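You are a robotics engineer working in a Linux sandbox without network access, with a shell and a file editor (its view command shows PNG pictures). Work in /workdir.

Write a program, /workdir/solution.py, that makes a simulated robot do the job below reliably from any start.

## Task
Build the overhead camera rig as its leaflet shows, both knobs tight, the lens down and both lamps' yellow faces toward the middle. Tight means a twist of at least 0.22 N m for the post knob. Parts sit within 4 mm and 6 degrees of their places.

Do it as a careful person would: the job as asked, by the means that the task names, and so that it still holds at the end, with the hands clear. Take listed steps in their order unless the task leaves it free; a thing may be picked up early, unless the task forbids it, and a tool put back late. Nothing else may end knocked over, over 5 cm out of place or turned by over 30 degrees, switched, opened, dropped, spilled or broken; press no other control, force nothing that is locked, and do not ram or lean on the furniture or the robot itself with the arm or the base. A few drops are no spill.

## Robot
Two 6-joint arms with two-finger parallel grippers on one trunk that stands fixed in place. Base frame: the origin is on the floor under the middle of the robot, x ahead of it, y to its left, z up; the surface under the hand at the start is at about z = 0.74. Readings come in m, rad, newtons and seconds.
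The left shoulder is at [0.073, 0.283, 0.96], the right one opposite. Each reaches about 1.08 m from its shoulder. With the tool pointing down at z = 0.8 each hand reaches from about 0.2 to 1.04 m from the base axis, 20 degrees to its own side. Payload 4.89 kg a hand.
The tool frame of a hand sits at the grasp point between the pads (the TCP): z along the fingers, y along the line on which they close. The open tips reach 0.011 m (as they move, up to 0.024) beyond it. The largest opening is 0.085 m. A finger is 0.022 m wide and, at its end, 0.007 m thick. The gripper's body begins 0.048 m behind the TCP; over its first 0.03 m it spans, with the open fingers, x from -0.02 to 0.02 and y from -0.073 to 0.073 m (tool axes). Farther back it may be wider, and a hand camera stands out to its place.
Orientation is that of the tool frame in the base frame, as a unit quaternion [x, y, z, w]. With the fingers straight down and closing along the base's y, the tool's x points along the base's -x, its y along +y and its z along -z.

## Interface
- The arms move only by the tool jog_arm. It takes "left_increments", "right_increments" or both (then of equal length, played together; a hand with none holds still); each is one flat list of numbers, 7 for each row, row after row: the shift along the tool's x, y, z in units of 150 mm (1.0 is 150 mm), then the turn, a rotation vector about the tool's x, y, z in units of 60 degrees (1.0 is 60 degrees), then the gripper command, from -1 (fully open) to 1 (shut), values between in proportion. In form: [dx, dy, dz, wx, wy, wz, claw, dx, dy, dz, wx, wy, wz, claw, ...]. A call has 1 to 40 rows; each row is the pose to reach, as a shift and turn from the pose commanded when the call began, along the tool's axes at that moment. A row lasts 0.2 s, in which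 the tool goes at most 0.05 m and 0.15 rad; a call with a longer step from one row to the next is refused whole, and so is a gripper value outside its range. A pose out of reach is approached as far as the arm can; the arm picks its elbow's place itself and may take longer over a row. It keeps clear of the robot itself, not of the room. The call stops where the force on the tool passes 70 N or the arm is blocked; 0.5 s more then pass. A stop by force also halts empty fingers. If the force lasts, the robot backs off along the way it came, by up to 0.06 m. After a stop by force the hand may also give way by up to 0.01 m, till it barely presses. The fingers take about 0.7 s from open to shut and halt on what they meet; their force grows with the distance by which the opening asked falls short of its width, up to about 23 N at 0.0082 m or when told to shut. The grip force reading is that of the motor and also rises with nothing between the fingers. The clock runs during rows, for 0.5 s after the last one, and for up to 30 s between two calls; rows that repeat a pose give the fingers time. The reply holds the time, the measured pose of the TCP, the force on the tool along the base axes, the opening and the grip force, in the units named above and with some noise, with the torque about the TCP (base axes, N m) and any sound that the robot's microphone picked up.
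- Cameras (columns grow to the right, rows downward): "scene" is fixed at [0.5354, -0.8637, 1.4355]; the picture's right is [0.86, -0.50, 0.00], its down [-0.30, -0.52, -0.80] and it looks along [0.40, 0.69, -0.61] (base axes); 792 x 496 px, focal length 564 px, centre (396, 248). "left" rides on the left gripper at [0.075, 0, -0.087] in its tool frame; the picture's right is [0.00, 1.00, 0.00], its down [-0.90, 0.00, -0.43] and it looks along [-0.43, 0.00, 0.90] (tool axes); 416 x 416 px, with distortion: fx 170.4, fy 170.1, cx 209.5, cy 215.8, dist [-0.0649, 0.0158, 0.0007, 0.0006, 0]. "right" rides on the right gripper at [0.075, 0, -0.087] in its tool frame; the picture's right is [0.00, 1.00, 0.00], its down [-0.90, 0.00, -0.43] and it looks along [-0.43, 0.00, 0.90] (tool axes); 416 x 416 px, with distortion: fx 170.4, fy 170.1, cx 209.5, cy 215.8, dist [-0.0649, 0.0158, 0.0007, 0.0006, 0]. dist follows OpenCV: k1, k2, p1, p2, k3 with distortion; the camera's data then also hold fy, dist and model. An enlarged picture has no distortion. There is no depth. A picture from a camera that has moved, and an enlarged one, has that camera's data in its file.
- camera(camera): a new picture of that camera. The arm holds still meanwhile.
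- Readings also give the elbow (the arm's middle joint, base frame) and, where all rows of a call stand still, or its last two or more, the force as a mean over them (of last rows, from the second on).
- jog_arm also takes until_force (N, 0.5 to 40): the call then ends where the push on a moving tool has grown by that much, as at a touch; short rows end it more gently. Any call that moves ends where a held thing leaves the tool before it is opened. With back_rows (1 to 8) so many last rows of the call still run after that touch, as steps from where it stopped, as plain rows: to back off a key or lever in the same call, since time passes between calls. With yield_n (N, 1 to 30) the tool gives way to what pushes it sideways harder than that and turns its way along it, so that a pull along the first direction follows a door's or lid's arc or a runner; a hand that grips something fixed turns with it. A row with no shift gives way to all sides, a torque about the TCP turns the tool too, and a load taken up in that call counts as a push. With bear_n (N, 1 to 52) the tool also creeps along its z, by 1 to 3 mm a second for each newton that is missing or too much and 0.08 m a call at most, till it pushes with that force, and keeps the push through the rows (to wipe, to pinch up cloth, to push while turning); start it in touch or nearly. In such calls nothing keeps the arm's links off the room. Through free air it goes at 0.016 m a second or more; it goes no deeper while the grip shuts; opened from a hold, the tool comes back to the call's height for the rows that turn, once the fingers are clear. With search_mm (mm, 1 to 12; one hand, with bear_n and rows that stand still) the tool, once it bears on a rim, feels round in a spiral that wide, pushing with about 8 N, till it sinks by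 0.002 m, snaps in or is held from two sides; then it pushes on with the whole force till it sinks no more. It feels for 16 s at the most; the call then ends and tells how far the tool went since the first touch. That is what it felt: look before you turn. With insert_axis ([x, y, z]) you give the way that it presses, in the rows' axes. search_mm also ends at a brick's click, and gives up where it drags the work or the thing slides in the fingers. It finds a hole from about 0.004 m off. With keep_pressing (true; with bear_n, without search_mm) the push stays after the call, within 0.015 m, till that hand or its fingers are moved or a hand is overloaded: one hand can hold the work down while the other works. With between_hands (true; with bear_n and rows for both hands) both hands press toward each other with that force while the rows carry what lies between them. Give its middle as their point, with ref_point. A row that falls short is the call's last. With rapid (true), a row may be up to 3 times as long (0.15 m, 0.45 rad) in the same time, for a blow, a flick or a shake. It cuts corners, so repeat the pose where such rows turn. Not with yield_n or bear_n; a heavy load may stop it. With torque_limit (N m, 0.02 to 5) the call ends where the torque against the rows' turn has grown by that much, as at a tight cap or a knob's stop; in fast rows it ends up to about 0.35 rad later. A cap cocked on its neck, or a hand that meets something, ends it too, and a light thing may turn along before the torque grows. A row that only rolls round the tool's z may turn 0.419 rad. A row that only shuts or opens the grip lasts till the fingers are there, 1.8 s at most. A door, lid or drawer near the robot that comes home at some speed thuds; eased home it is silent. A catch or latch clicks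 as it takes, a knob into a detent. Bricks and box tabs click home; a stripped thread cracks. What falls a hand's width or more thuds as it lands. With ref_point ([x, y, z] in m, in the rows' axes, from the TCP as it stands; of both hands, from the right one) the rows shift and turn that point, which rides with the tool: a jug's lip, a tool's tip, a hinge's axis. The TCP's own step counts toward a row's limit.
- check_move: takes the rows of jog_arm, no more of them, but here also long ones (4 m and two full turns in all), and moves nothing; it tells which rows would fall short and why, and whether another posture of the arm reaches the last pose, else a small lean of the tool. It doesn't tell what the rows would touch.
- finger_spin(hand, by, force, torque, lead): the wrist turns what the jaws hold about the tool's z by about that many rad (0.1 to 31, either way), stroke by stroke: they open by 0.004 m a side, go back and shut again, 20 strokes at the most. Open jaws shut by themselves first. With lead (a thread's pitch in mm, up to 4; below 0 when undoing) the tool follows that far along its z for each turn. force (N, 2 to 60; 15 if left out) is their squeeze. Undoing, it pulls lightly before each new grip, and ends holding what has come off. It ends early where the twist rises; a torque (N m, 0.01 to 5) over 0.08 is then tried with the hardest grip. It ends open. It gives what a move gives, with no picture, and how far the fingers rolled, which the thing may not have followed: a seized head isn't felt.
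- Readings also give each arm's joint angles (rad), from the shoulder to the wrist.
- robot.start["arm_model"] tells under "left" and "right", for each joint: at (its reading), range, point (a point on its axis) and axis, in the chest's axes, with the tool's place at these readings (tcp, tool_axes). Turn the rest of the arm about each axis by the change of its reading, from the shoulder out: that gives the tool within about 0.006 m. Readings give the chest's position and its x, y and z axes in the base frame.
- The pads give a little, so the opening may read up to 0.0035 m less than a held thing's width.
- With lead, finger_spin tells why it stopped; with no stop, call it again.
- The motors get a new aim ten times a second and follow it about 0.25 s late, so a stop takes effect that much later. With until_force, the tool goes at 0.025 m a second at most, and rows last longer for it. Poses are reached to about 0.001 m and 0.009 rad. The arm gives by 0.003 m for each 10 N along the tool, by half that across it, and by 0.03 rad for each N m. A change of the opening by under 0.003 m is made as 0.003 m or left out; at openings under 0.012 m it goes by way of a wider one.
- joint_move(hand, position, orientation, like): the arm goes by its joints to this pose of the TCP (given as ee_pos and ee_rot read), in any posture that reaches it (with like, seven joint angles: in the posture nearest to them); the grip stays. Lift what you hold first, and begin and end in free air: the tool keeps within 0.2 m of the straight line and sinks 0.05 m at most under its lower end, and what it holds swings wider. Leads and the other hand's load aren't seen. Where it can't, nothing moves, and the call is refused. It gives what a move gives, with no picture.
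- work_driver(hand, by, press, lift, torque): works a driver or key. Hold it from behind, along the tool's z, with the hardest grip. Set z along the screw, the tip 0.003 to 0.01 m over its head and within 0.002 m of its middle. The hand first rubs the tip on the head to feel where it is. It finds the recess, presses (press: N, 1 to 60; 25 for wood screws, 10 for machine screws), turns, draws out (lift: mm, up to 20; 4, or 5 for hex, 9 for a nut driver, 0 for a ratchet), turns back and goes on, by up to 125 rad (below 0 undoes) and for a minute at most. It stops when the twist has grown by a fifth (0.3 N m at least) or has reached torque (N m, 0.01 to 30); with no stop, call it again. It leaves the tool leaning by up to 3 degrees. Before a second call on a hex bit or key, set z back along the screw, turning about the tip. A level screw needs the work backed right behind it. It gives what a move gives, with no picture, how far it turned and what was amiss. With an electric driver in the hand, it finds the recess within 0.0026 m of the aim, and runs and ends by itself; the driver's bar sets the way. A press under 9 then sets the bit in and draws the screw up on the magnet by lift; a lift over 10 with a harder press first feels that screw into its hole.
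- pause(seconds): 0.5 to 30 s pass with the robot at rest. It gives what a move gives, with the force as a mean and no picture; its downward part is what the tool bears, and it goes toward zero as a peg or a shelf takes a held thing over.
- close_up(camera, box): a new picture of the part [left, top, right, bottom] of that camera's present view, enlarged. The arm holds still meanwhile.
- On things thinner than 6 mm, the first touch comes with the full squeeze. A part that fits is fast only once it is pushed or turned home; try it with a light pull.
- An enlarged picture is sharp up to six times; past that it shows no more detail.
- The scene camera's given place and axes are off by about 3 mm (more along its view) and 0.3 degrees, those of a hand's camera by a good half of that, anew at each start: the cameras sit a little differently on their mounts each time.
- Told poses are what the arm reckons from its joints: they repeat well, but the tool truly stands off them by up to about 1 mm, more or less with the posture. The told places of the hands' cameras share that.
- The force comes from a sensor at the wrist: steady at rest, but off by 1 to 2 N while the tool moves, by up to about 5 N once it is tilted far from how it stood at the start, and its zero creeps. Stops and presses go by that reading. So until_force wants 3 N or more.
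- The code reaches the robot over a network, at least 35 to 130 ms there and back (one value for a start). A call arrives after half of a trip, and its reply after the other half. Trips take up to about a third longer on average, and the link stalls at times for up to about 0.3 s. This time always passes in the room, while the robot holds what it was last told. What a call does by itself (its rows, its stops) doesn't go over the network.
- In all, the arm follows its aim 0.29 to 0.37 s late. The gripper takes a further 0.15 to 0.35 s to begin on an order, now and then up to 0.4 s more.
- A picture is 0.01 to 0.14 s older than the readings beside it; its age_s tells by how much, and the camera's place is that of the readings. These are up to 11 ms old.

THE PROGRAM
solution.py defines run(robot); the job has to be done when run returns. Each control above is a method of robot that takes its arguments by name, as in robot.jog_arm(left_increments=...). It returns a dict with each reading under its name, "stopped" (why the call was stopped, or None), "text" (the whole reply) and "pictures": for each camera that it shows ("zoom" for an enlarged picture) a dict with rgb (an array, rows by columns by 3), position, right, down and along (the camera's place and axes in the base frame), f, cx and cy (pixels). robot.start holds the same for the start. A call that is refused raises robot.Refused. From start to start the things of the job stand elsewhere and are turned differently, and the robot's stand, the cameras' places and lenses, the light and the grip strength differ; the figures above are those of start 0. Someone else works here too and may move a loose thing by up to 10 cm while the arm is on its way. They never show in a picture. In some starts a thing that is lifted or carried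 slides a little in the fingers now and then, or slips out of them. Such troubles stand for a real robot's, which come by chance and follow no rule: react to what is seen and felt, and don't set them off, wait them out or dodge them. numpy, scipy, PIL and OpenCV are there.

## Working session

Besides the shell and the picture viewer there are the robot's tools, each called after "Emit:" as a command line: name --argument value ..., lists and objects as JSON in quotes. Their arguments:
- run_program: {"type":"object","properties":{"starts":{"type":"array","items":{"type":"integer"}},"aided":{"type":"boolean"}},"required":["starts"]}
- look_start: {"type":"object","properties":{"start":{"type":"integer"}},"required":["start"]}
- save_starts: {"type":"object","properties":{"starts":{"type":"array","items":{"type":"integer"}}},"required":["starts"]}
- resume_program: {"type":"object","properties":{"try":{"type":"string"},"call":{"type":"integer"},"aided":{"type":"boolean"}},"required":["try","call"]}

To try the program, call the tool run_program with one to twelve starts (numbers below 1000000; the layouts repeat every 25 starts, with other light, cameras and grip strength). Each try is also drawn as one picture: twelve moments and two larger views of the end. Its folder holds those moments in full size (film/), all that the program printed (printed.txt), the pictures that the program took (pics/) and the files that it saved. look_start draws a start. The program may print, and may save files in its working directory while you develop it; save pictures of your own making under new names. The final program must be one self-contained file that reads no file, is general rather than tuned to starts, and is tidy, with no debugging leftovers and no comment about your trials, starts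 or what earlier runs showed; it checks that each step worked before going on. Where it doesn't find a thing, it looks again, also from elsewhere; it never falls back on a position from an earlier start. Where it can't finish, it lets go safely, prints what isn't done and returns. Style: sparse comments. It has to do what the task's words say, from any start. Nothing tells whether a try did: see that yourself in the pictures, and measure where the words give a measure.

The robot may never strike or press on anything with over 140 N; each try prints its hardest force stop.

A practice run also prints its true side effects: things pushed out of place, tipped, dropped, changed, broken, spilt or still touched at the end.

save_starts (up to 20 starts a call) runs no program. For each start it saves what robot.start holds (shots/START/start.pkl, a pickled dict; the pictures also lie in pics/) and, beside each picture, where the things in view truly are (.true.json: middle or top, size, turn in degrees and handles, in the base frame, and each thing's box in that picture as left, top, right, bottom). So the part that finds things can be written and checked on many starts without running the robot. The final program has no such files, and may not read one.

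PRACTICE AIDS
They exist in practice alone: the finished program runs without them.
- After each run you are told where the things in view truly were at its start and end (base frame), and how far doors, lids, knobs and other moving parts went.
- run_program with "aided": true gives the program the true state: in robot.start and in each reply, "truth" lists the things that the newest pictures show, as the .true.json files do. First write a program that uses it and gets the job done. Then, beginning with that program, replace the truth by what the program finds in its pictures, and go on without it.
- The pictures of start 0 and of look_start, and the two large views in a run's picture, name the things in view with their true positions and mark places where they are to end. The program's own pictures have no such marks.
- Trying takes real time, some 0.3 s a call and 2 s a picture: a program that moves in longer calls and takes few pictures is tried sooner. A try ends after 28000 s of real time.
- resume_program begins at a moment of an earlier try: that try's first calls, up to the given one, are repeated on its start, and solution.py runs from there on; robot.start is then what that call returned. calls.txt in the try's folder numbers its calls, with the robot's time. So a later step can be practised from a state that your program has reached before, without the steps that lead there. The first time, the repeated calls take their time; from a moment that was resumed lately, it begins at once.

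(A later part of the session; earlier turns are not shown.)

```bash
cd /workdir && cat src/30_parts* src/35_kin*; cat tools_log.sh; cat tools_fits.py
```

```text
# ---------------------------------------------------------------- the parts (origin at the middle of the underside)

def base_shape():
    shape = Shape().soft_box(170, 70, 0, 12, 2.5)
    for radius, facing in ((29.3, -1), (32.8, 1)):
        shape.line(circle(radius, 14.5, 0, 20)).line(circle(radius, 12.1, 0, 20), facing=facing)
    for side in (-1, 1):
        shape.box(15.4, 15.4, 12, 40, side * 150, 20).line(rectangle(10.4, 10.4, 40, side * 150, 20))
        shape.prism(*[rectangle(half, half, z, side * 105, -35) for half, z in ((6, 12), (6, 25), (4, 28))])
    return shape


def bar_shape():
    shape = Shape().box(168, 25, 0, 10).line(circle(18.5, 10))
    shape.lathe([(5, 10), (5, 26), (3.8, 28)], 100, n=16).line(circle(3.8, 28, 100))
    for side in (-1, 1):
        shape.line(circle(5, 10, side * 150))
        shape.lathe([(3, 10), (3, 20), (1.8, 22)], side * 62, n=16).line(circle(1.8, 22, side * 62))
    return shape


def lamp_shape():
    shape = Shape().soft_box(25, 13, 18, 82, 3).box(12.8, 12.8, 0, 18)
    for half, low, high in ((22, 51.4, 78.4), (20, 28.8, 42.4)):
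        shape.line([[half, -13.3, low], [half, -13.3, high], [-half, -13.3, high], [-half, -13.3, low]])
    return shape


def post_shape():
    shape = Shape().prism(rectangle(7.2, 7.2, 0), rectangle(10, 10, 3), rectangle(10, 10, 170))
    return shape.lathe([(4, 170), (4, 190.5), (2.7, 192)], n=16)


def cradle_shape():
    shape = Shape().box(70, 25, 0, 8).line(circle(18.5, 8))
    for side in (-1, 1):
        shape.box(2.5, 25, 8, 20, side * 50.5).line(circle(3.7, 8, side * 62))
    return shape


def camera_shape():
    shape = Shape().soft_box(46.9, 27.9, 22.2, 52, 3.8).lathe([(17, 0), (17, 22.2)]).line(rectangle(30.7, 22.5, 52.4, -11.7))
    return shape.line(circle(8.3, 52.4, 33.6, -9.4)).line(circle(3.9, 52.4, 33.6, 15.3))


def microphone_shape():
    shape = Shape().lathe([(13, 0), (13, 19.6)]).lathe([(9, 19.6), (9, 61.5), (7, 66)])
    return shape.line(circle(7, 66)).line(circle(9, 19.6))


def windscreen_shape():
    return Shape().lathe([(18, 0)] + [(18 * np.cos(a), 28 + 14.7 * np.sin(a)) for a in np.linspace(0, 1.45, 7)])


def dish_shape():
    shape = Shape().lathe([(27, 0), (35.5, 9.6), (40, 15.6), (41.7, 21.6), (43.8, 29.2), (41.6, 30.7)], n=48)
    return shape.line(circle(41.9, 31, n=60)).line(circle(44, 29.5, n=60))


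def knob_shape():
    def star(z):
        ring = circle(1, z, n=60)
        ring[:, :2] *= 17.7 + 2.2 * np.cos(5 * np.arctan2(ring[:, 1:2], ring[:, :1]))
        return ring
    shape = Shape().lathe([(10, 0), (10, 13)]).line(star(13)).line(star(20.6))
    shape.solids.append(Solid(np.vstack([circle(17.7, 13), circle(17.7, 20.6)]), turned=True))
    return shape


@dataclass
class Pinch:
    """The pads close along the axis on the point; reaches list how far past it the tips may go."""
    point: tuple
    axis: tuple
    width: float
    reaches: tuple
    cost: float = 0.0
    angles: tuple = tuple(range(0, 360, 10))


ROUND = 24
UPRIGHT, OVER, ON_SIDE, ON_END = np.zeros(3), X * np.pi, X * np.pi / 2, Y * np.pi / 2
RIM = (np.cos(16.2 * DEG), 0, -np.sin(16.2 * DEG))


@dataclass(eq=False)
class Kind:
    name: str
    count: int
    shape: Shape
    turns: int
    paint: tuple
    pinches: list
    depth: float = 0.0
    proud: float = 0.0
    gentle: bool = False
    feel: bool = True
    squash: float = np.inf
    play: tuple = (0.008, 0.008)
    rests: tuple = (UPRIGHT,)
    marks: tuple = ()
    zones: tuple = ()

    @cached_property
    def middle(self):
        return self.shape.bounds.mean(0)

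    @cached_property
    def symmetries(self):
        return twist(np.outer(np.arange(self.turns) * 2 * np.pi / self.turns, [0, 0, 0, 0, 0, 1]))

    def resting(self, rest):
        """The pose on a level at height zero, with the middle over the origin."""
        T = pose(rot(rest))
        middle = apply(T, self.middle)
        return shifted(T, (-middle[0], -middle[1], -apply(T, self.shape.corners)[:, 2].min()))

    def rest_of(self, T):
        """The number of the rest that a pose is most like."""
        return np.argmax([((T @ self.symmetries)[:, 2, :3] @ rot(rest)[2]).max() for rest in self.rests])


def patch(xs, ys, zs):
    return np.array(list(itertools.product(xs, ys, zs))) * MM


KINDS = {kind.name: kind for kind in (
    Kind("base", 1, base_shape(), 1, ("grey", "dark"), []),
    Kind("dish", 1, dish_shape(), ROUND, ("pale",), [Pinch((38.6, 0, 23.6), RIM, 6.2, (8, 4))],
         depth=3, proud=2, gentle=True, feel=False, play=(0.03, 0.03), rests=(UPRIGHT, OVER)),
    Kind("lamp", 2, lamp_shape(), 1, ("dark", "grey", "yellow"),
         [Pinch((0, 0, 62), Y, 26, (16, 8)), Pinch((0, 0, 62), X, 50, (16, 8, 3), 0.1)],
         depth=16, rests=(UPRIGHT, ON_SIDE, -ON_SIDE, ON_END, -ON_END, OVER),
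         marks=(("yellow", patch(range(-15, 16, 5), [-13.5], [33, 36, 39])),)),
    Kind("hood", 2, Shape().box(28.8, 16.8, 0, 32.7).line(rectangle(25.6, 13.6, 0)), 2, ("pale",),
         [Pinch((0, 0, 21), Y, 33.6, (10, 5)), Pinch((0, 0, 21), X, 57.6, (10, 5), 0.2)],
         depth=30, feel=False, rests=(UPRIGHT, ON_SIDE, ON_END, OVER)),
    Kind("post", 2, post_shape(), 4, ("pale",),
         [Pinch((0, 0, z), Y, 20, (7, 4, 1), abs(z - 100) / 100) for z in (85, 105, 125, 145)]
         + [Pinch((0, 0, z), Y, 20, (5, -3), 1.5, (70, 90, 110, 250, 270, 290)) for z in (15, 40, 65, 90, 125, 160)],
         depth=28, rests=(ON_END,),
         marks=(("pale", patch([-10.2], [-5, 0, 5], [7, 15, 158, 166])),
                ("wood", np.vstack([patch([-8], [-9, 9], [178, 183, 188]), patch([0], [-4, 4], [-8, -12])])))),
    Kind("bar", 1, bar_shape(), 1, ("blue",),
         [Pinch((x, 0, 5), Y, 50, (2.5, 1, -0.5, -2, -3.5), abs(x) / 50) for x in (0, -25, 25)],
         depth=22, rests=(UPRIGHT,), marks=(("pale", patch([98, 100, 102], [-2, 0, 2], [28.2])),)),
    Kind("knob", 2, knob_shape(), 5, ("red",),
         [Pinch((0.3, 0, 17), X, 38.4, (9, 5)), Pinch((0, 0, 17), Y, 37.4, (9, 5, 3), 0.3),
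          Pinch((0, 0, 6.2), Y, 37.4, (6.5, 5.5), 0.3, (-125, -120, -115, 115, 120, 125))],
         depth=12, proud=7, play=(0.02, 0.3), rests=(UPRIGHT, -Y * 53.5 * DEG, -Y * 78 * DEG, OVER)),
    Kind("cradle", 1, cradle_shape(), 2, ("red",),
         [Pinch((x, 0, 4), Y, 50, (2, 0.5, -1, -2.5, -4), abs(x) / 50) for x in (0, -25, 25)]
         + [Pinch((50.5, 0, 15), X, 5, (4, 2, 0), 2.0)],
         depth=12, rests=(UPRIGHT, Y * 72 * DEG, OVER)),
    Kind("camera", 1, camera_shape(), 1, ("dark", "grey", "blue"),
         [Pinch((0, 0, 38), Y, 56, (10, 6, 0)), Pinch((-34, 0, 37.2), Z, 30.4, (4, 0), 0.5, tuple(range(-70, 71, 10)))],
         depth=26, rests=(UPRIGHT, Y * 38 * DEG, -Y * 38 * DEG, ON_END, -ON_END, OVER, ON_SIDE, -ON_SIDE),
         marks=(("blue", patch([-36, -30, -24], [-15, 0, 15], [52.3])), ("pale", patch([31, 36], [-12, -7], [52.3])))),
    Kind("microphone", 1, microphone_shape(), ROUND, ("dark", "grey", "pale"), [Pinch((0, 0, 45), Y, 18, (14, 7, 4, 1))],
         depth=18, rests=(UPRIGHT, ON_END + Y * 0.066), marks=(("dark", circle(13.2, 8, n=12) * MM),),
         zones=((("dark", "grey"), 0, 18), (("pale",), 58, 66))),
    Kind("windscreen", 1, windscreen_shape(), ROUND, ("yellow",), [Pinch((0, 0, 20), Y, 36, (10, 6))],
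         depth=26, gentle=True, feel=False, squash=3.3, rests=(UPRIGHT, ON_END)),
)}


@dataclass(eq=False)
class Part:
    kind: Kind
    T: np.ndarray
    score: float = 0.0
    askew: bool = False

    @property
    def body(self):
        return self.kind.shape, self.T

    @property
    def middle(self):
        return apply(self.T, self.kind.middle)


# ---------------------------------------------------------------- the arm's build
# Joints: heading, shoulder, elbow, then the tool's pitch, sideways lean and roll.

UPPER, FORE, OFFSET, WRIST, TOOL = 0.425, 0.392, 0.134, 0.1, 0.242
LONGEST = 0.804
OPEN = 0.085
DOWN = np.diag([-1.0, 1.0, -1.0])


def shoulder(side):
    return np.array([0.06, side * 0.42, 0.96])


def heading_axes(heading):
    c, s = np.cos(heading), np.sin(heading)
    return np.stack([c, s, 0 * c], axis=-1), np.stack([-s, c, 0 * c], axis=-1)


def solve_joints(side, T):
    """Joints for tool poses, and by how much each pose lies within comfortable reach (below zero: not at all)."""
    x, z = T[..., :3, 0], T[..., :3, 2]
    wrist = T[..., :3, 3] - TOOL * z - shoulder(side)
    out = np.sqrt(np.maximum(wrist[..., 0] ** 2 + wrist[..., 1] ** 2 - OFFSET ** 2, 1e-6))
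    heading = np.arctan2(wrist[..., 1], wrist[..., 0]) + side * np.arctan2(OFFSET, out)
    ahead, left = heading_axes(heading)
    lean = np.arcsin(np.clip(np.sum(z * left, axis=-1), -1, 1))
    pitch = np.arctan2(np.sum(z * ahead, axis=-1), -z[..., 2])
    back = -np.cos(pitch)[..., None] * ahead - np.sin(pitch)[..., None] * Z
    roll = np.arctan2(np.sum(x * np.cross(z, back), axis=-1), np.sum(x * back, axis=-1))
    far, high = out - WRIST * np.cos(pitch), wrist[..., 2] - WRIST * np.sin(pitch)
    span = np.hypot(far, high)
    elbow = np.arccos(np.clip((span ** 2 - UPPER ** 2 - FORE ** 2) / (2 * UPPER * FORE), -1, 1))
    lift = np.arctan2(far, high) - np.arctan2(FORE * np.sin(elbow), UPPER + FORE * np.cos(elbow))
    spare = np.min([LONGEST - span, span - 0.25, far - 0.1, 0.2 * (168 * DEG - np.abs(roll)),
                    0.2 * (65 * DEG - np.abs(lean)), 0.2 * (pitch + 70 * DEG), 0.2 * (100 * DEG - pitch)], axis=0)
    return np.stack([heading, lift, elbow, pitch, lean, roll], axis=-1), spare


def forward(side, q):
    """Tool poses, and balls that cover the links behind the gripper."""
    ahead, left = heading_axes(q[..., 0])
    _, lift, elbow, pitch, lean, roll = np.moveaxis(q[..., None], -2, 0)
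    first = shoulder(side) + UPPER * (np.sin(lift) * ahead + np.cos(lift) * Z)
    second = first + FORE * (np.sin(lift + elbow) * ahead + np.cos(lift + elbow) * Z)
    link = np.cos(pitch) * ahead + np.sin(pitch) * Z
    z = np.cos(lean) * (np.sin(pitch) * ahead - np.cos(pitch) * Z) + np.sin(lean) * left
    x = -np.cos(roll) * link - np.sin(roll) * np.cross(z, link)
    third = second - side * OFFSET * left
    wrist = third + WRIST * link
    T = np.zeros(q.shape[:-1] + (4, 4))
    T[..., :3, :] = np.stack([x, np.cross(z, x), z, wrist + TOOL * z], axis=-1)
    T[..., 3, 3] = 1
    centres = [first + (second - first) * t for t in (0, 0.3, 0.5, 0.7, 0.85)]
    centres += [second + side * left * d for d in (0.025, -0.025, -0.08)]
    centres += [third + link * d for d in (-0.025, 0.03)] + [wrist + z * d for d in (-0.025, 0.02, 0.06)]
    return T, np.stack(centres, axis=-2)


LINK_RADII = np.array([0.075, 0.055, 0.05, 0.05, 0.05] + [0.052] * 8)


def tip(width):
    """How far the fingertips stand beyond the TCP."""
    return np.sqrt(0.0575 ** 2 - (0.037 - (0.0853 - width) / 2) ** 2) - 0.033


@lru_cache
def hand_balls(width_mm):
    half, end = width_mm / 2, tip(width_mm * MM) / MM
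    balls = []
    for k in (-1, 1):
        balls += [(x, k * (half + 3.5), end - 3.5, 3.5) for x in (-7.5, 0, 7.5)]
        balls += [(x, k * (half + 7), end - back, 7) for x in (-5, 5) for back in (12, 22, 32)]
        balls += [(x, k * (half + 19), end - 49, 14) for x in (-5, 5)]
        balls += [(0, k * (half * 0.7 + 26), -55, 20), (0, k * 50, -82, 24), (0, k * 20, -68, 20)]
    balls += [(0, 0, -68, 20), (0, 0, -95, 38), (0, 0, -125, 41), (0, 0, -155, 43)]
    balls += [(82, 0, -102, 23), (58, 0, -118, 20), (-42, 0, -100, 20), (-42, 0, -117, 20)]
    return np.array(balls) * MM


@lru_cache
def hand_shape(width_mm):
    half, end = width_mm / 2, tip(width_mm * MM) / MM
    shape = Shape().box(22, 24, -75, -47, edges=False).lathe([(34, -62), (39, -75), (39, -125)], n=16)
    for k in (-1, 1):
        shape.box(11.3, 7.3, end - 38, end + 0.5, 0, k * (half + 7), edges=False)
        shape.prism(rectangle(19, 18, end - 37, 0, k * (half + 16)), rectangle(20, 35, -75, 0, k * 40), edges=False)
    return shape


def pad_edges(width_mm):
    shape, end = Shape(), tip(width_mm * MM) / MM
    for k in (-1, 1):
        face, back, root = k * width_mm / 2, k * (width_mm / 2 + 6.6), end - 37.3
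        shape.line([[11, face, end - 4], [11, face, root], [-11, face, root], [-11, face, end - 4]], False, 0.6)
        shape.line([[11, back, end - 4], [11, back, root], [11, face, root]], False, 0.6)
        shape.line([[7, face, end], [-7, face, end]], False, 0.6)
    return shape
#!/bin/bash
# tools_log.sh RUNDIR [grep pattern] -> compact log
sed -e 's/np.float64(\([^)]*\))/\1/g; s/array(//g; s/\([0-9]\)\. /\1 /g; s/\([0-9]\)\.\]/\1]/g; s/-0 /0 /g; s/  */ /g; s/\[ /[/g; s/ \]/]/g' $1/log.txt | grep -E "${2:-.}" | cut -c1-${3:-200}
"""python tools_fits.py RUNDIR out.png [calls...]  -> sheet of logged fits (call = its last picture; suffix r = raw, p = prior)"""
import sys
from dev_common import *
def load_run(folder):
    D=pickle.load(open(folder+'/fits.pkl','rb'))
    files=sorted(glob.glob(folder+'/pics/*_zoom.png'),key=lambda f:int(f.split('/')[-1].split('_')[0]))
    class Lazy(dict):
        def __missing__(self,n):
            d=D['views'][n]; v=View.__new__(View); v.__dict__.update(d); v.rgb=cv2.imdecode(d['rgb'],1) if 'rgb' in d else cv2.imread(files[d['index']])[...,::-1].copy(); v.labels=None; v.floor=None
            v.blinds=[(hand_shape(round(v.width)),v.tool)]; self[n]=v; return v
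    D['view']=Lazy()
    for e in D['fits']:
        e['shape']=KINDS[e['kind']].shape; e['bodies']=[(KINDS[n].shape,U) for n,U in e['others'] if n]
    return D
def load_layout(state):
    L=Layout(); cells=L.table.cells; L.table.__dict__.update(state['table']); L.table.cells=cells; L.table.gaps=L.table.gaps.astype(float)
    L.parts=[Part(KINDS[n],T,s,a) for n,T,s,a in state['parts']]; seats=[]
    for n,T,k in state['seats']:
        seat=next(s for s in L.seats if s.kind.name==n and norm(s.nominal(np.eye(4))[:3,3]-T[:3,3])<.01); seats.append(seat)
        seat.part=None if k is None else L.parts[k]
    L.seats=seats
    return L
def show(v,e,size=620,raw=False,T=None):
    scale=size/v.size[0]
    im=cv2.resize((255*(v.rgb/255.)**0.7).astype(np.uint8),None,fx=scale,fy=scale,interpolation=cv2.INTER_CUBIC)
    if not raw:
        T=e['fit'] if T is None else T
        P,t=visible_edges(e['shape'],T,v,e['bodies'])
        if len(P):
            uv,n=project_edges(v,T,P,t);o,w=match_edges(v,uv,n,1.0)
            for (a,b),ww in zip((uv+.5)*scale-.5,w): cv2.circle(im,(int(round(a*8)),int(round(b*8))),6,(0,255,0) if ww>.4 else (255,0,255),-1,cv2.LINE_AA,3)
    label=f"{v.number} {e['why']} {e['kind']} {e['score']:.2f}" if e else str(v.number)
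    cv2.putText(im,label,(4,16),0,.5,(255,255,255),3);cv2.putText(im,label,(4,16),0,.5,(0,0,0),1)
    return im
def grid(ims,cols,out):
    h=max(i.shape[0] for i in ims);w=max(i.shape[1] for i in ims)
    S=np.zeros((h*(-(-len(ims)//cols)),w*cols,3),np.uint8)
    for k,i in enumerate(ims): S[k//cols*h:k//cols*h+i.shape[0],k%cols*w:k%cols*w+i.shape[1]]=i
    cv2.imwrite(out,S[...,::-1])
if __name__=='__main__':
    import os
    if os.path.exists(sys.argv[2]): os.remove(sys.argv[2])
    items=[]; runs={}
    for a in sys.argv[3:]:
        folder=sys.argv[1]
        if ':' in a: s,a=a.split(':'); folder+='_start'+s
        D=runs[folder]=runs.get(folder) or load_run(folder)
        c=int(''.join(ch for ch in a if ch.isdigit()))
        es=[e for e in D['fits'] if c-2<=e['call']<=c]
        if not es: print('none',a); continue
        last=max(e['call'] for e in es); e=max((e for e in es if e['call']==last),key=lambda e:e['score'])
        items+=[(D['view'][n],e,'r' in a,e['prior'] if 'p' in a else None) for n in (e['views'][-1:] if 'o' in a else e['views'])]
    size=520 if len(items)<=6 else 400
    grid([show(v,e,size,raw,T) for v,e,raw,T in items],min(len(items),3 if len(items)<=6 else 4),sys.argv[2])
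```

```bash
cd /workdir && ls runs/030_start54; cat runs/030_start54/printed.txt | cut -c1-200 | head -30; grep -n -v -E "^\s*[0-9]+\s+(fixed|last|loose|grip|probe)" runs/030_start54/log.txt | cut -c1-170 | head -150
```

```text
calls.txt
film
film.png
fits.pkl
log.txt
pics
printed.txt
solution.py
Trouble: the bar is not where it was
Trouble: the cradle has left the fingers
Trouble: the post does not go into its seat
Trouble: the bar does not show in the fingers
Trouble: the knob is not upright yet
Trouble: the knob is not upright yet
The rig is built.
1:[48] found 15
2:[48] BLOCKER bar
3:[54]   loose bar [np.float64(0.22), np.float64(0.18)] [-15.7 -16.5  -0.1  -0.    0.    5.2]
4:[54] PRINT Trouble: the bar is not where it was
5:[100] rough [('bar', np.float64(0.7), array([ 707.6, -344.7,  753.8]), array([0., 0., 1.]))]
6:[110] found [('bar', np.float64(0.58), array([ 707.4, -344.4,  753. ]), array([0., 0., 1.]))]
7:[117]   fixed base 0.53 1440 [-0.8  0.9  0.2 -3.6 -3.4 -0.2] [0.1 0.1 0.1]
8:[119]   last 0.64 656
9:[133]   fixed base 0.64 1423 [-0.8  0.2  0.8  1.2 -2.4  1.8] [0.1 0.1 0.1]
10:[135]   last 0.63 645
11:[140]   dragged None [array([ 4.1, -6.3,  1. ]), array([ 3.5, -3.4,  0.4])]
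12:[148]   base 0.58 [ 821.4 -101.8  740.2] -84.0247
13:[148] FETCH cradle 2.35
14:[155]   loose cradle [np.float64(0.59)] [ 0.3 -0.3  0.  -0.  -0.  -0.9]
15:[157]   last 0.68 347
16:[161]   grip right 0.05 0.05 [ 0.3  0.  -0.4  4.6  2.4  2.2]
17:[163]   load  [np.float64(0.6), np.float64(0.6), np.float64(0.6)] [ 0.  -0.1  0.1 -0.2 -0.2  0.3] 0.05
18:[164] STOP jog_arm stopped in row 7 (right hand): the held thing left the tool; the commanded pose is now the measured one
19:[164] PRINT Trouble: the cradle has left the fingers
20:[213] rough [('cradle', np.float64(0.64), array([1050. , -373.8,  749.3]), array([ 0., -0.,  1.]))]
21:[217] found [('cradle', np.float64(0.64), array([1049.8, -373.8,  749.5]), array([-0.,  0.,  1.]))]
22:[217] FETCH cradle 1.3458
23:[223]   loose cradle [np.float64(0.57)] [ 0.3 -0.2  0.1 -0.  -0.  -0.5]
24:[225]   last 0.64 349
25:[233]   grip right 0.05 0.05 [ 0.7 -0.2 -0.7 -1.5  2.9  2.3]
26:[235]   load  [np.float64(0.54), np.float64(0.61), np.float64(0.61)] [ 0.1 -0.   0.1 -0.1 -0.4 -0. ] 0.05
27:[237]   load  [np.float64(0.64), np.float64(0.7), np.float64(0.7)] [ 0.  -0.   0.1 -0.1 -1.3  0.5] 0.05
28:[239]   load  [np.float64(0.63), np.float64(0.68), np.float64(0.68)] [ 0.  -0.1  0.1 -0.3 -1.1  0.5] 0.05
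29:[240]   set down -0.0002 [ 1.2 -0.6 -0.3]
30:[247]   loose cradle [np.float64(0.57)] [ 0.1 -0.1 -0.4  0.  -0.   3. ]
31:[247] MOUNT dish 0.24 -1 lean [26, 26] t 338.1
32:[253]   fixed base 0.54 1072 [ 0.3 -0.5  0.9 -1.   0.7 10.8] [0.1 0.  0.1]
33:[257]   loose dish [np.float64(0.68)] [-1.2 -0.  -0.2 -0.  -0.   0. ]
34:[259]   last 0.74 621
35:[264]   grip right 0.0068 0.0062 [ 0.1  0.1 -0.2  2.9 -1.3 -1.6]
36:[266]   load  [np.float64(0.58), np.float64(0.65), np.float64(0.64)] [-0.2 -0.1 -0.1 19.  -1.5 28.7] 0.0068
37:[268]   load  [np.float64(0.55), np.float64(0.61), np.float64(0.61)] [-0.2 -0.1 -0.1 19.7 -1.4 28.4] 0.0068
38:[270]   load  [np.float64(0.61), np.float64(0.67), np.float64(0.67)] [-0.2 -0.1 -0.1 20.6 -1.6 28.7] 0.0068
39:[274]   probe [0. 0.] [-0.4  0.   7.6 -0.8  1.  -4. ] -> 0.4 True
40:[281]   fixed dish 0.71 1376 [-0.7  0.2  0.4  0.2 -4.   3.2] [0.  0.  0.1]
41:[281]   VERIFY dish 0.71 [-0.7  0.2  0.4] 0.2
42:[281] MOUNT lamp 0.05 -1 lean [0, 0] t 396.1
43:[287]   fixed base 0.58 473 [ 0.4 -0.2 -0.6 -0.9 -8.9  0.8] [0.1 0.1 0.2]
44:[291]   loose lamp [np.float64(0.62), np.float64(0.36)] [-1.7 -0.7  0.9  0.  -0.   7.7]
45:[293]   last 0.78 280
46:[297]   grip right 0.026 0.026 [ 0.3  0.3  0.6 -4.  -3.3 -1.9]
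47:[299]   load SUNK [np.float64(0.66), np.float64(0.84), np.float64(0.84)] [  0.1   0.   -0.6 -11.7  -0.6  -0.2] 0.026
48:[301]   load  [np.float64(0.72), np.float64(0.72), np.float64(0.72)] [ 0.   0.  -0.   0.2 -0.  -0. ] 0.026
49:[303]   load  [np.float64(0.69), np.float64(0.69), np.float64(0.7)] [ 0. -0. -0. -0. -0.  0.] 0.026
50:[308]   probe [0. 0.] [ 0.6 -0.  21.4  4.4 -3.8  0.1] -> 0.4 True
51:[315]   fixed lamp 0.73 603 [-0.6 -0.   0.1 -2.5 -3.3 -2.2] [0.1 0.  0.1]
52:[315]   VERIFY lamp 0.73 [-0.6 -0.   0.1] 0.3
53:[315] MOUNT lamp 0.05 1 lean [0, 0] t 454.5
54:[322]   fixed base 0.47 480 [-0.1 -0.1 -0.7  0.6 -7.   0.7] [0.1 0.1 0.3]
55:[326]   loose lamp [np.float64(0.82), np.float64(0.38)] [-1.2 -0.1 -0.8  0.   0.  -6. ]
56:[328]   last 0.77 284
57:[332]   grip left 0.026 0.026 [-0.3 -0.   0.4 -2.1  1.9  0.1]
58:[334]   load  [np.float64(0.78), np.float64(0.81), np.float64(0.81)] [ 0.  -0.1  0.   0.  -0.3  0.2] 0.026
59:[336]   load  [np.float64(0.55), np.float64(0.61), np.float64(0.61)] [ 0.1 -0.   0.   0.2 -0.3  0.2] 0.026
60:[338]   load  [np.float64(0.48), np.float64(0.56), np.float64(0.58)] [ 0.1 -0.1  0.   0.3 -0.3  0.2] 0.026
61:[341]   probe [0. 0.] [-0.6  0.2 21.3 -4.7  0.  -0.2] -> -0.4 True
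62:[348]   fixed lamp 0.69 604 [-0.3 -0.3 -0.3 -0.4  0.1 -2.7] [0.1 0.  0.1]
63:[348]   VERIFY lamp 0.69 [-0.3 -0.3 -0.3] 0.2
64:[348] MOUNT hood 0.02 -1 lean [0, 0] t 512.8
65:[355]   fixed lamp 0.76 560 [-0.1  0.   0.1 -0.8 -1.6 -0.5] [0.1 0.  0.1]
66:[359]   loose hood [np.float64(0.68)] [-0.   0.8  0.1 -0.  -0.   1.8]
67:[361]   last 0.89 217
68:[366]   grip right 0.0336 0.0336 [-0.5  0.2  0.4 -2.5 -1.6  1.1]
69:[368]   load  [np.float64(0.73), np.float64(0.83), np.float64(0.84)] [ 0.  -0.1  0.  -0.2 -0.4  0.6] 0.0336
70:[370]   load  [np.float64(0.69), np.float64(0.77), np.float64(0.77)] [-0.  -0.1  0.  -0.1 -0.5  0.4] 0.0336
71:[372]   load  [np.float64(0.69), np.float64(0.76), np.float64(0.77)] [-0.  -0.1 -0.  -0.1 -0.5  0.4] 0.0336
72:[378]   probe [0. 0.] [-0.3 -0.4 34.9 -5.7  1.4 -2.9] -> -0.5 True
73:[385]   fixed hood 0.79 533 [-0.1 -0.4 -0.4 -2.6 -0.8 -0.9] [0.  0.  0.1]
74:[385]   VERIFY hood 0.79 [-0.1 -0.4 -0.4] 0.2
75:[385] MOUNT hood 0.07 1 lean [0, 0] t 578.0
76:[392]   fixed lamp 0.68 559 [-0.7 -0.1  0.5  1.5 -6.6  0.6] [0.1 0.  0.1]
77:[396]   loose hood [np.float64(0.68)] [ 0.1  1.6 -1.2  0.  -0.  -0.6]
78:[398]   last 0.81 220
79:[403]   grip left 0.0336 0.0336 [ 0.1 -0.2  0.1  1.9  3.6  2. ]
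80:[405]   load SUNK [np.float64(0.57), np.float64(0.78), np.float64(0.79)] [-0.4  0.   0.5  0.9 -6.9 -1.5] 0.0336
81:[407]   load  [np.float64(0.75), np.float64(0.77), np.float64(0.77)] [-0.  -0.   0.  -0.1  0.1  0.2] 0.0336
82:[409]   load  [np.float64(0.74), np.float64(0.76), np.float64(0.76)] [-0.  -0.   0.  -0.1  0.1  0.1] 0.0336
83:[413]   probe [0. 0.] [-0.3  0.4 34.4  0.9  4.1  2.4] -> 29.5 True
84:[415]   hook 22.1
85:[416]   push -0.9 False
86:[417]   load  [np.float64(0.77), np.float64(0.79), np.float64(0.79)] [-0.  -0.   0.  -0.1  0.1  0.2] 0.0336
87:[424]   fixed hood 0.7 524 [  0.   -0.4   0.2   1.4 -27.9   3.5] [0.  0.  0.1]
88:[424]   VERIFY hood 0.7 [ 0.  -0.4  0.2] 1.6
89:[424] MOUNT post 1.39 1 lean [30, 60] t 653.8
90:[430]   fixed base 0.68 661 [-1.4 -0.6 -1.1 -6.4  1.3 -0.7] [0.  0.1 0.1]
91:[434]   loose post [np.float64(0.43), np.float64(0.43)] [-0.6  0.3  0.4 -0.   0.  -0.2]
92:[436]   last 0.79 368
93:[440]   grip left 0.02 0.02 [ 0.1  0.2  0.5  2.2 -3.9  0.7]
94:[442]   load  [np.float64(0.84), np.float64(0.85), np.float64(0.89)] [ 0.  -0.   0.   0.  -0.1 -0.1] 0.02
95:[444]   load  [np.float64(0.58), np.float64(0.61), np.float64(0.61)] [-0.  -0.  -0.   0.1  0.3 -0. ] 0.02
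96:[446]   load  [np.float64(0.7), np.float64(0.71), np.float64(0.71)] [-0.   0.  -0.   0.1  0.1  0. ] 0.02
97:[450]   probe [0. 0.] [-0.   0.  33.  -1.7 -3.4 -0.1] -> 1.0 True
98:[457]   fixed post 0.59 857 [0.3 0.7 0.8 1.1 1.8 0.7] [0.1 0.3 0.2]
99:[457]   VERIFY post 0.59 [0.3 0.7 0.8] 0.1
100:[457] MOUNT post 1.5 1 lean [10, 80] t 717.4
101:[463]   fixed base 0.53 575 [ 0.9  0.  -0.3  0.3 -0.4 -0.9] [0.1 0.  0. ]
102:[467]   loose post [np.float64(0.66), np.float64(0.56)] [-0.5  0.5  0.7  0.  -0.  -1.7]
103:[469]   last 0.82 384
104:[473]   grip left 0.02 0.02 [-0.5  0.2  0.   0.   0.6 -2.2]
105:[475]   load  [np.float64(0.77), np.float64(0.81), np.float64(0.85)] [ 0.   0.  -0.  -0.  -0.3 -0.4] 0.02
106:[477]   load  [np.float64(0.71), np.float64(0.75), np.float64(0.79)] [ 0.   0.   0.   0.  -0.4 -0. ] 0.02
107:[479]   load  [np.float64(0.68), np.float64(0.75), np.float64(0.77)] [ 0.  -0.   0.  -0.  -0.5  0. ] 0.02
108:[481]   probe [0. 0.] [-0.1  0.5 33.1  3.5 -2.4  2.6] -> 3.1 False
109:[482] STOP jog_arm stopped in row 2 (left hand): the arm was blocked (forearm on something outside); the commanded pose is now the measured one
110:[482]   search [ 0.4 -0.5  2.8 -2.2 -3.7  3. ]
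111:[483]   load  [np.float64(0.49), np.float64(0.49), np.float64(0.49)] [ 0.  -0.   0.  -0.2 -0.   0. ] 0.02
112:[485]   load  [np.float64(0.72), np.float64(0.74), np.float64(0.76)] [-0.  -0.  -0.  -0.5  0.2  0. ] 0.02
113:[487]   probe [1.7 0.2] [ 2.3  0.5 33.2  2.8 -3.2  2.1] -> 2.7 False
114:[488] STOP jog_arm stopped in row 2 (left hand): the arm was blocked (forearm on something outside); the commanded pose is now the measured one
115:[488]   search [ 1.5 -0.3  2.   1.5  1.   0.7]
116:[489]   load  [np.float64(0.48), np.float64(0.55), np.float64(0.48)] [-0.  -0.  -0.  -0.1  0.   0. ] 0.02
117:[491]   load  [np.float64(0.62), np.float64(0.72), np.float64(0.76)] [-0.  -0.  -0.  -0.2  0.3  0. ] 0.02
118:[493]   probe [-1.7 -0.2] [-2.1  0.4 33.5  5.1  1.8  3.3] -> 27.8 True
119:[495]   load  [np.float64(0.62), np.float64(0.72), np.float64(0.77)] [-0.  -0.  -0.  -0.2  0.3  0. ] 0.02
120:[501]   probe [0.7 1.6] [ 0.5  1.6 32.4 -0.3 -2.5  1.4] -> 5.0 True
121:[502] STOP jog_arm stopped in row 2 (left hand): the arm was blocked (forearm on something outside); the commanded pose is now the measured one
122:[502]   search [  2.2  -0.4   5.8 -10.7 -14.8   3.6]
123:[503]   load  [np.float64(0.48), np.float64(0.49), np.float64(0.5)] [-0.  -0.  -0.  -0.4  0.1  0. ] 0.02
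124:[505]   load SUNK [np.float64(0.58), np.float64(0.71), np.float64(0.75)] [-0.1 -0.  -0.3 -1.1 18.5  0.2] 0.02
125:[508]   probe [-0.7 -1.6] [-0.4 -1.7 32.8 -2.7  2.5 -4.4] -> 24.0 True
126:[509] STOP jog_arm stopped in row 2 (left hand): the arm was blocked (forearm on something outside); the commanded pose is now the measured one
127:[509]   search [  0.6  -0.5  20.3   1.  -10.5  -3.3]
128:[510]   load SUNK [np.float64(0.61), np.float64(0.74), np.float64(0.75)] [ 0.1  0.   3.3  2.2 -4.4  0. ] 0.02
129:[512]   load SUNK [np.float64(0.64), np.float64(0.78), np.float64(0.8)] [-0.1  0.  -2.6 -0.7 17.2  0.1] 0.02
130:[514]   probe [-1.   1.4] [-1.1  1.9 33.   2.6  0.7 -1.5] -> 24.1 True
131:[516]   load  [np.float64(0.74), np.float64(0.78), np.float64(0.78)] [-0.  -0.1 -0.  -1.   0.3  0.1] 0.02
132:[518]   probe [ 1.  -1.4] [ 0.7 -1.9 33.1 -0.4 -0.5 -1.6] -> 24.7 True
133:[520]   load  [np.float64(0.75), np.float64(0.76), np.float64(0.78)] [-0.  -0.  -0.  -0.3  0.3  0. ] 0.02
134:[526]   probe [3.2 0.3] [ 3.3  0.4 32.8 -3.8 -4.3  0.4] -> 28.3 True
135:[528]   load  [np.float64(0.73), np.float64(0.75), np.float64(0.77)] [-0.  -0.  -0.  -0.5  0.3  0. ] 0.02
136:[531]   probe [2.4 2.1] [ 3.   2.4 32.9 -1.2  2.8  0.2] -> 28.1 True
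137:[533]   load  [np.float64(0.72), np.float64(0.74), np.float64(0.75)] [-0.  -0.  -0.  -0.5  0.3  0. ] 0.02
138:[535]   probe [0.7 3.1] [ 0.9  2.4 33.1 -2.5  4.5 -4.2] -> 25.3 True
139:[537]   load SUNK [np.float64(0.62), np.float64(0.75), np.float64(0.78)] [-0.  -0.  -2.4 -2.3 13.3 -0. ] 0.02
140:[540]   probe [-1.3  2.9] [-0.9  2.7 33.5 -3.  -4.5 -0.2] -> 28.3 True
141:[542]   load  [np.float64(0.73), np.float64(0.74), np.float64(0.76)] [-0.   0.  -0.   0.   0.2 -0. ] 0.02
142:[546]   probe [-2.8  1.6] [-2.4  1.2 32.9  1.5  3.1  1.1] -> 14.4 True
143:[547] STOP jog_arm stopped in row 2 (left hand): the arm was blocked (forearm on something outside); the commanded pose is now the measured one
144:[547]   search [ 1.  -0.7 14.  -3.2 -7.9  2.8]
145:[548]   load SLID [np.float64(0.57), np.float64(0.66), np.float64(0.79)] [ 0.4  0.  10.2  1.3  7.  -0.1] 0.02
146:[550]   load  [np.float64(0.62), np.float64(0.74), np.float64(0.76)] [-0. -0.  0.  0.  0.  0.] 0.02
147:[553]   probe [-3.2 -0.3] [-2.6  0.  33.   0.4 -3.9  0.6] -> 25.0 True
148:[555]   load  [np.float64(0.62), np.float64(0.7), np.float64(0.77)] [ 0.  -0.  -0.  -0.2 -0.1  0. ] 0.02
149:[561]   probe [-2.4 -2.1] [-2.2 -1.7 33.6  5.8  2.3  3.6] -> 25.2 True
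150:[563]   load SUNK [np.float64(0.59), np.float64(0.73), np.float64(0.75)] [-0.   0.1 -6.4  5.8 15.1  0. ] 0.02
```

```bash
cd /workdir && sed -n '470,490p' runs/030_start54/calls.txt | cut -c1-260; ls runs/030_start54/film; cat dev_tail.py; ./tools_log.sh runs/030_start54 "" 150 | sed -n '150,260p' | grep -v "load  \["
```

```text
470 740.7 s jog_arm
471 743.2 s jog_arm
472 745.1 s jog_arm
473 746.2 s jog_arm
474 748.1 s jog_arm
475 748.1 s close_up
476 755.4 s jog_arm
477 755.5 s close_up
478 758.1 s jog_arm
479 758.2 s close_up
480 759.6 s jog_arm
481 766.5 s jog_arm
482 767.6 s jog_arm
483 767.6 s close_up
484 770.2 s jog_arm
485 770.3 s close_up
486 771.7 s jog_arm
487 778.6 s jog_arm
488 779.6 s jog_arm
489 779.7 s close_up
490 782.3 s jog_arm
00_0s.png
01_63s.png
02_130s.png
03_209s.png
04_328s.png
05_511s.png
06_711s.png
07_921s.png
08_1133s.png
09_1402s.png
10_1781s.png
11_2207s.png


# dev only
import pickle, resource, sys, time, traceback
np.set_printoptions(precision=1, suppress=True, linewidth=200)
LOG = []
CALLS = [0]
SHOTS = [0]
OUT = open("log.txt", "w")
def note(*a):
    print(f"[{CALLS[0]}]", *[round(float(x), 4) if isinstance(x, float) else x for x in a], file=OUT, flush=True)
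def print(*a, _print=print, **k):
    if "file" not in k: note("PRINT", *a)
    _print(*a, **k)
def step(frame, A, B):
    return untwist(inverse(frame) @ A @ inverse(B) @ frame) * 1000
_call = Link.call
def _logged(self, control, **kw):
    r = _call(self, control, **kw)
    CALLS[0] += 1
    low = r["text"].lower()
    if any(w in low for w in ("sound", "click", "thud", "crack", "heard", "microphone")): note("TEXT", [l for l in r["text"].split("\n") if not l.startswith(("left", "right", "chest", "t:"))])
    if r["stopped"] and "until_force" not in kw: note("STOP", control, r["stopped"])
    return r
Link.call = _logged
_picture = Arm.picture
def _pic(self, box):
    v = _picture(self, box); v.number = CALLS[0]; v.width = self.width * 1000; v.index = SHOTS[0]; SHOTS[0] += 1
    return v
Arm.picture = _pic
def _name(shape):
    return next((k.name for k in KINDS.values() if k.shape is shape), None)
VIEWS = {}
def _pack(v):
    if v.number not in VIEWS:
        VIEWS[v.number] = {k: x for k, x in v.__dict__.items() if k not in ("labels", "blinds", "rgb", "floor")}
    return v.number
_fit = fit_edges
def fit_edges(shape, T, views, frame, spans, sigmas, others=()):
    fit = _fit(shape, T, views, frame, spans, sigmas, others)
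    if len(views) <= 2 and _name(shape) and views and views[0].number > CALLS[0] - 8 and sys._getframe(2).f_code.co_name not in ("detect", "survey", "review"):
        LOG.append(dict(call=views[-1].number, kind=_name(shape), prior=T, frame=frame, spans=spans, sigmas=sigmas, fit=fit.T, score=fit.score,
                        others=[(_name(s), U) for s, U in others], why=sys._getframe(1).f_code.co_name, views=[_pack(v) for v in views]))
    return fit
STATES = {}
SURVEYS = []
def _state(job):
    L = job.layout
    return dict(parts=[(p.kind.name, p.T, p.score, p.askew) for p in L.parts], table=dict(L.table.__dict__, cells=None, gaps=L.table.gaps.astype(np.float16)),
                seats=[(s.kind.name, s.nominal(np.eye(4)), L.parts.index(s.part) if s.part in L.parts else None) for s in L.seats],
                arms={k: (a.mount, a.told_mount, a.wood, a.claw) for k, a in job.arms.items()})
def _checkpoint(name):
    inner = getattr(Job, name)
    def outer(self, *a, **k):
        STATES[CALLS[0]] = _state(self)
        return inner(self, *a, **k)
    setattr(Job, name, outer)
for _n in ("mount", "stage", "survey"): _checkpoint(_n)
_table = Job.pictures_of_table
def _tab(self, *a):
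    views = _table(self, *a)
    SURVEYS.append([_pack(v) for v in views])
    return views
Job.pictures_of_table = _tab
_round = Job.pictures_round
def _rnd(self, *a):
    views = _round(self, *a)
    SURVEYS[-1] += [_pack(v) for v in views]
    return views
Job.pictures_round = _rnd
_run = run
def run(robot):
    try:
        _run(robot)
    except BaseException:
        note(traceback.format_exc()[-900:]); print("CRASH")
    finally:
        pickle.dump(dict(fits=LOG, views=VIEWS, states=STATES, surveys=SURVEYS), open("fits.pkl", "wb"))
        note("cpu", time.process_time(), "rss", resource.getrusage(0).ru_maxrss // 1024)
[563] load SUNK [0.59, 0.73, 0.75] [0 0.1 -6.4 5.8 15.1 0] 0.02
[569] probe [-0.7 -3.1] [-0.7 -3.8 33.5 -7.1 -1.7 -3.1] -> 31.9 True
[571] load SUNK [0.63, 0.75, 0.79] [0 0 -3.4 -2.6 6.5 0.6] 0.02
[573] probe [1.3 -2.9] [1.5 -3.6 33.2 -2.3 -3.8 3.3] -> 28.5 True
[575] load [0.75, 0.78, 0.8] [0 0 0 -0.1 0.1 0] 0.02
[578] probe [2.8 -1.6] [2.8 -2.5 33 -2.9 -1 -3.3] -> 28.9 True
[580] load [0.73, 0.76, 0.78] [0 0 0 -0.3 0.1 0] 0.02
[580] PRINT Trouble: the post does not go into its seat
[582] load [0.75, 0.78, 0.81] [0 0 0 -0.5 0 0] 0.02
[584] load [0.76, 0.77, 0.78] [0 0 0 0 0.1 0.4] 0.02
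[586] load [0.83, 0.83, 0.83] [0 0 0 0 0 0.5] 0.02
[587] set down 0.0011 [1.1 0 -0.2]
[594] loose post [0.48, 0.48] [-1.3 -0.3 -0.4 0 0 -0.2]
[639] base seen 0.63 [0.7 0.4 -0.6 0 0 0.9]
[639] MOUNT post 1.43 1 lean [10, 80] t 970.2
[646] fixed base 0.5 690 [0.7 -0.1 -0.5 0.5 -4.6 -1.8] [0.1 0 0]
[650] loose post [0.45, 0.44] [0.1 -0.2 0.2 0 0 -0.1]
[652] last 0.78 386
[656] grip left 0.02 0.02 [0.7 -0.1 0.1 -1.5 -3.4 -0.7]
[658] load [0.77, 0.78, 0.77] [0 0 0 0 0.2 -0.4] 0.02
[660] load [0.68, 0.69, 0.71] [0 0 0 0.1 -0.2 0] 0.02
[662] load [0.73, 0.73, 0.76] [0 0 0 0.2 0 0] 0.02
[666] probe [0 0] [-0.5 -0.2 32.7 0.6 0.4 -2.5] -> 0.6 True
[673] fixed post 0.65 821 [-0.1 -0.4 0.2 -1.6 1.3 1.7] [0.2 0.1 0.2]
[673] VERIFY post 0.65 [-0.1 -0.4 0.2] 0.2
[673] MOUNT bar 0.12 -1 lean [0, 0] t 1041.0
[680] fixed post 0.68 406 [-1.4 -1.3 0.1 1.4 -6.8 -0.1] [0.1 0.5 0.4]
[684] fixed post 0.71 174 [0.4 -1.8 -0.4 2 -6 2.1] [0.1 0.1 0.2]
[688] loose bar [0.66, 0.52] [-1.9 -0.3 0 0 0 -3140.7]
[688] MOUNT bar 0.12 -1 lean [0, 0] t 1065.2
[694] fixed post 0.74 401 [-1.5 -1.9 0.7 2.3 -6.8 -0.4] [0.1 0.5 0.4]
[698] fixed post 0.6 174 [0.4 -2 -0.8 1.9 -5.9 1.4] [0.1 0.1 0.2]
[702] loose bar [0.63, 0.61] [2.5 -0.5 0.6 0 0 -0.3]
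[704] last 0.78 312
[712] grip right 0.05 0.05 [0.1 0.1 0.2 -2.2 -7.2 4.2]
[714] load [0.66, 0.71, 0.72] [0 0 0 0 -0.2 0.8] 0.05
[715] TEXT ['heard: thud, thud, thud, thud', 'hardest press of base, trunk or arm so far: 126 N', 'stops so far: 10', 'stopped in row 11 (right hand):
[715] STOP jog_arm stopped in row 11 (right hand): the held thing left the tool; the commanded pose is now the measured one
[718] wide 0.17 243 False [23.1 -0.1 -32 0.3 -160.7 -1.2]
[718] load SLID [0.09, 0.1, 0.14] [3.3 0.3 -2.6 0.6 -135.8 -7.8] 0.0316
[718] PRINT Trouble: the bar does not show in the fingers
[719] aside failed the bar has left the fingers
[768] gone knob 0.01
[768] base seen 0.54 [0 0.6 0.4 0 0 0.8]
[768] rough [('bar', 0.43, [758.2, -286.6, 759.7]), [0 , -0.3, 1])), ('knob', 0.63, [1025 , -424.3, 750.7]), [-0., 0., -1]))]
[780] found [('bar', 0.42, [757.6, -286.3, 759.6]), [0 , -0.3, 1])), ('knob', 0.59, [1024.6, -425.4, 750.4]), [-0., -0., -1]))]
[780] MOUNT bar 0.37 -1 lean [16, 0] t 1184.3
[786] fixed post 0.74 414 [-1.3 -1.6 0.4 2.1 -6.7 0.1] [0.1 0.5 0.4]
[790] fixed post 0.53 174 [0.4 -1.9 -1.1 2.1 -5 2.1] [0.1 0.1 0.2]
[794] loose bar [0.61, 0.6] [0.1 0 1 -1.6 2.7 0.9]
[796] last 0.78 311
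[801] grip right 0.05 0.05 [-0.4 0.1 0.1 -2.3 1.9 -1.1]
[803] load [0.66, 0.7, 0.7] [0 0 0 0 -0.1 0.3] 0.05
[805] load [0.73, 0.75, 0.76] [0 0 0 0 -0.2 0.2] 0.05
[807] load [0.7, 0.74, 0.75] [0 0 0 0 -0.2 0.4] 0.05
[809] probe [0 0] [0.1 0.2 27.1 -1.7 -2.7 1.2] -> 0.5 True
[816] fixed bar 0.8 891 [0.3 0 0 1.9 -1 5.1] [0.1 0.2 0.2]
[816] VERIFY bar 0.8 [0.3 0 0] 0.3
[816] STAGE knob inf
[816] CLEAR camera
[822] loose camera [0.9, 0.35] [-0.4 0.7 -0.3 0 0 1.7]
[824] last 0.85 486
[828] grip right 0.056 0.056 [0.1 -0.2 0.3 -0.6 0.8 3.8]
[830] load [0.78, 0.83, 0.83] [-0.3 -0.1 -0.1 0.1 -0.7 0.8] 0.056
[832] load SUNK [0.1, 0.83, 0.83] [-0.4 0 -5.5 5.4 -3.6 1.7] 0.056
[834] load [0.83, 0.83, 0.83] [0 0 0 0.1 0 0] 0.056
[836] load [0.81, 0.81, 0.81] [0 0 0 0.1 -0.1 0.1] 0.056
[837] set down -0.0008 [0.7 0.6 -1.6]
[844] loose camera [0.97, 0.39] [0.3 0.2 -0.6 0 0 7.7]
[844] STAGE knob 6.6888
[850] loose knob [0.49] [-0.6 -1.5 -0.6 0 0 6.2]
[852] last 0.53 205
[856] grip right 0.0364 0.0374 [-0.6 0.1 0 -0.7 4.8 -0.8]
[858] load [0.58, 0.61, 0.61] [0.1 -0.1 0 -0.1 0 4.6] 0.0364
[861] load [0.6, 0.63, 0.63] [0.1 -0.1 0 -0.5 -0.2 3] 0.0364
[863] load [0.6, 0.63, 0.64] [0.1 -0.1 0 -0.4 -0.2 2.8] 0.0364
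[864] set down -0.0008 [-0.4 -3.1 1.5]
[867] PRINT Trouble: the knob is not upright yet
[913] base seen 0.55 [0.9 0.1 0.1 0 0 1.3]
[913] rough [('knob', 0.59, [676.5, -139.3, 750.3]), [0., -0., -1]))]
[921] found [('knob', 0.61, [676.5, -139.2, 750.1]), [0., -0., -1]))]
[921] STAGE knob 5.7248
[927] loose knob [0.46] [-1.2 -2 -0.7 0 0 -0.8]
[929] last 0.57 199
[937] grip right 0.0364 0.0374 [0.5 0.3 0.7 1.7 -4.6 3.4]
[939] load [0.57, 0.62, 0.64] [0.1 -0.1 0 -0.1 -0.2 3.2] 0.0364
[941] load [0.65, 0.68, 0.68] [0 -0.1 0.1 -0.4 -0.2 -5.4] 0.0364
[943] load [0.66, 0.69, 0.69] [0 0 0.1 -0.4 -0.3 -3.5] 0.0364
[944] set down 0.0019 [1.6 -2 0]
[947] PRINT Trouble: the knob is not upright yet
[993] base seen 0.59 [0.6 0.5 -0.5 0 0 0.6]
[993] rough [('knob', 0.64, [655.9, 0.1, 750.1]), [0., 0., 1]))]
[1002] found [('knob', 0.63, [655.8, -0.6, 750.3]), [-0., -0., 1]))]
[1002] MOUNT knob 0.27 1 lean [0, 0] t 1521.8
[1008] fixed post 0.63 376 [-0.2 0.4 -0.8 0.1 -3 5.9] [0.3 0.1 0.4]
[1012] loose knob [0.47] [-0.1 0.2 -0.8 0 0 -0.5]
[1014] last 0.59 134
[1019] grip left 0.0384 0.0384 [0 -0.4 -0.2 3.2 -0.2 -1.5]
[1021] load SUNK [0.35, 0.55, 0.56] [0.4 -0.2 0 -11.4 8.7 3.4] 0.0384
[1023] load [0.49, 0.51, 0.5] [0 0 0 -0.4 0.1 1.5] 0.0384
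[1025] load [0.51, 0.52, 0.52] [0 0 0 -0.2 0 2.4] 0.0384
[1029] probe [0 0] [-0.2 0.1 17 -1.9 2.9 1.6] -> 7.0 True
[1030] spin [-1.8 1.7 39.6] 13.998 None
[1032] spin [-1.5 0.1 37.4] 13.998 None
[1034] STOP finger_spin the twist at the wrist rose to the torque asked for
[1034] spin [-1.1 0.4 34] 10.123 the twist at the wrist rose to the torque asked for
[1041] fixed knob 0.65 228 [-0.8 0.5 0 7.2 16.5 617.9] [0.1 0.2 0.3]
[1041] VERIFY knob 0.65 [-0.8 0.5 0] 1.0
[1041] MOUNT knob 0.16 -1 lean [0, 0] t 1751.0
[1048] fixed post 0.81 55 [1.5 -0.5 -0.4 0.5 -0.3 0.8] [0.2 0.1 0.4]
[1052] loose knob [0.46] [-0.5 1 -0.4 0 0 3.8]
```

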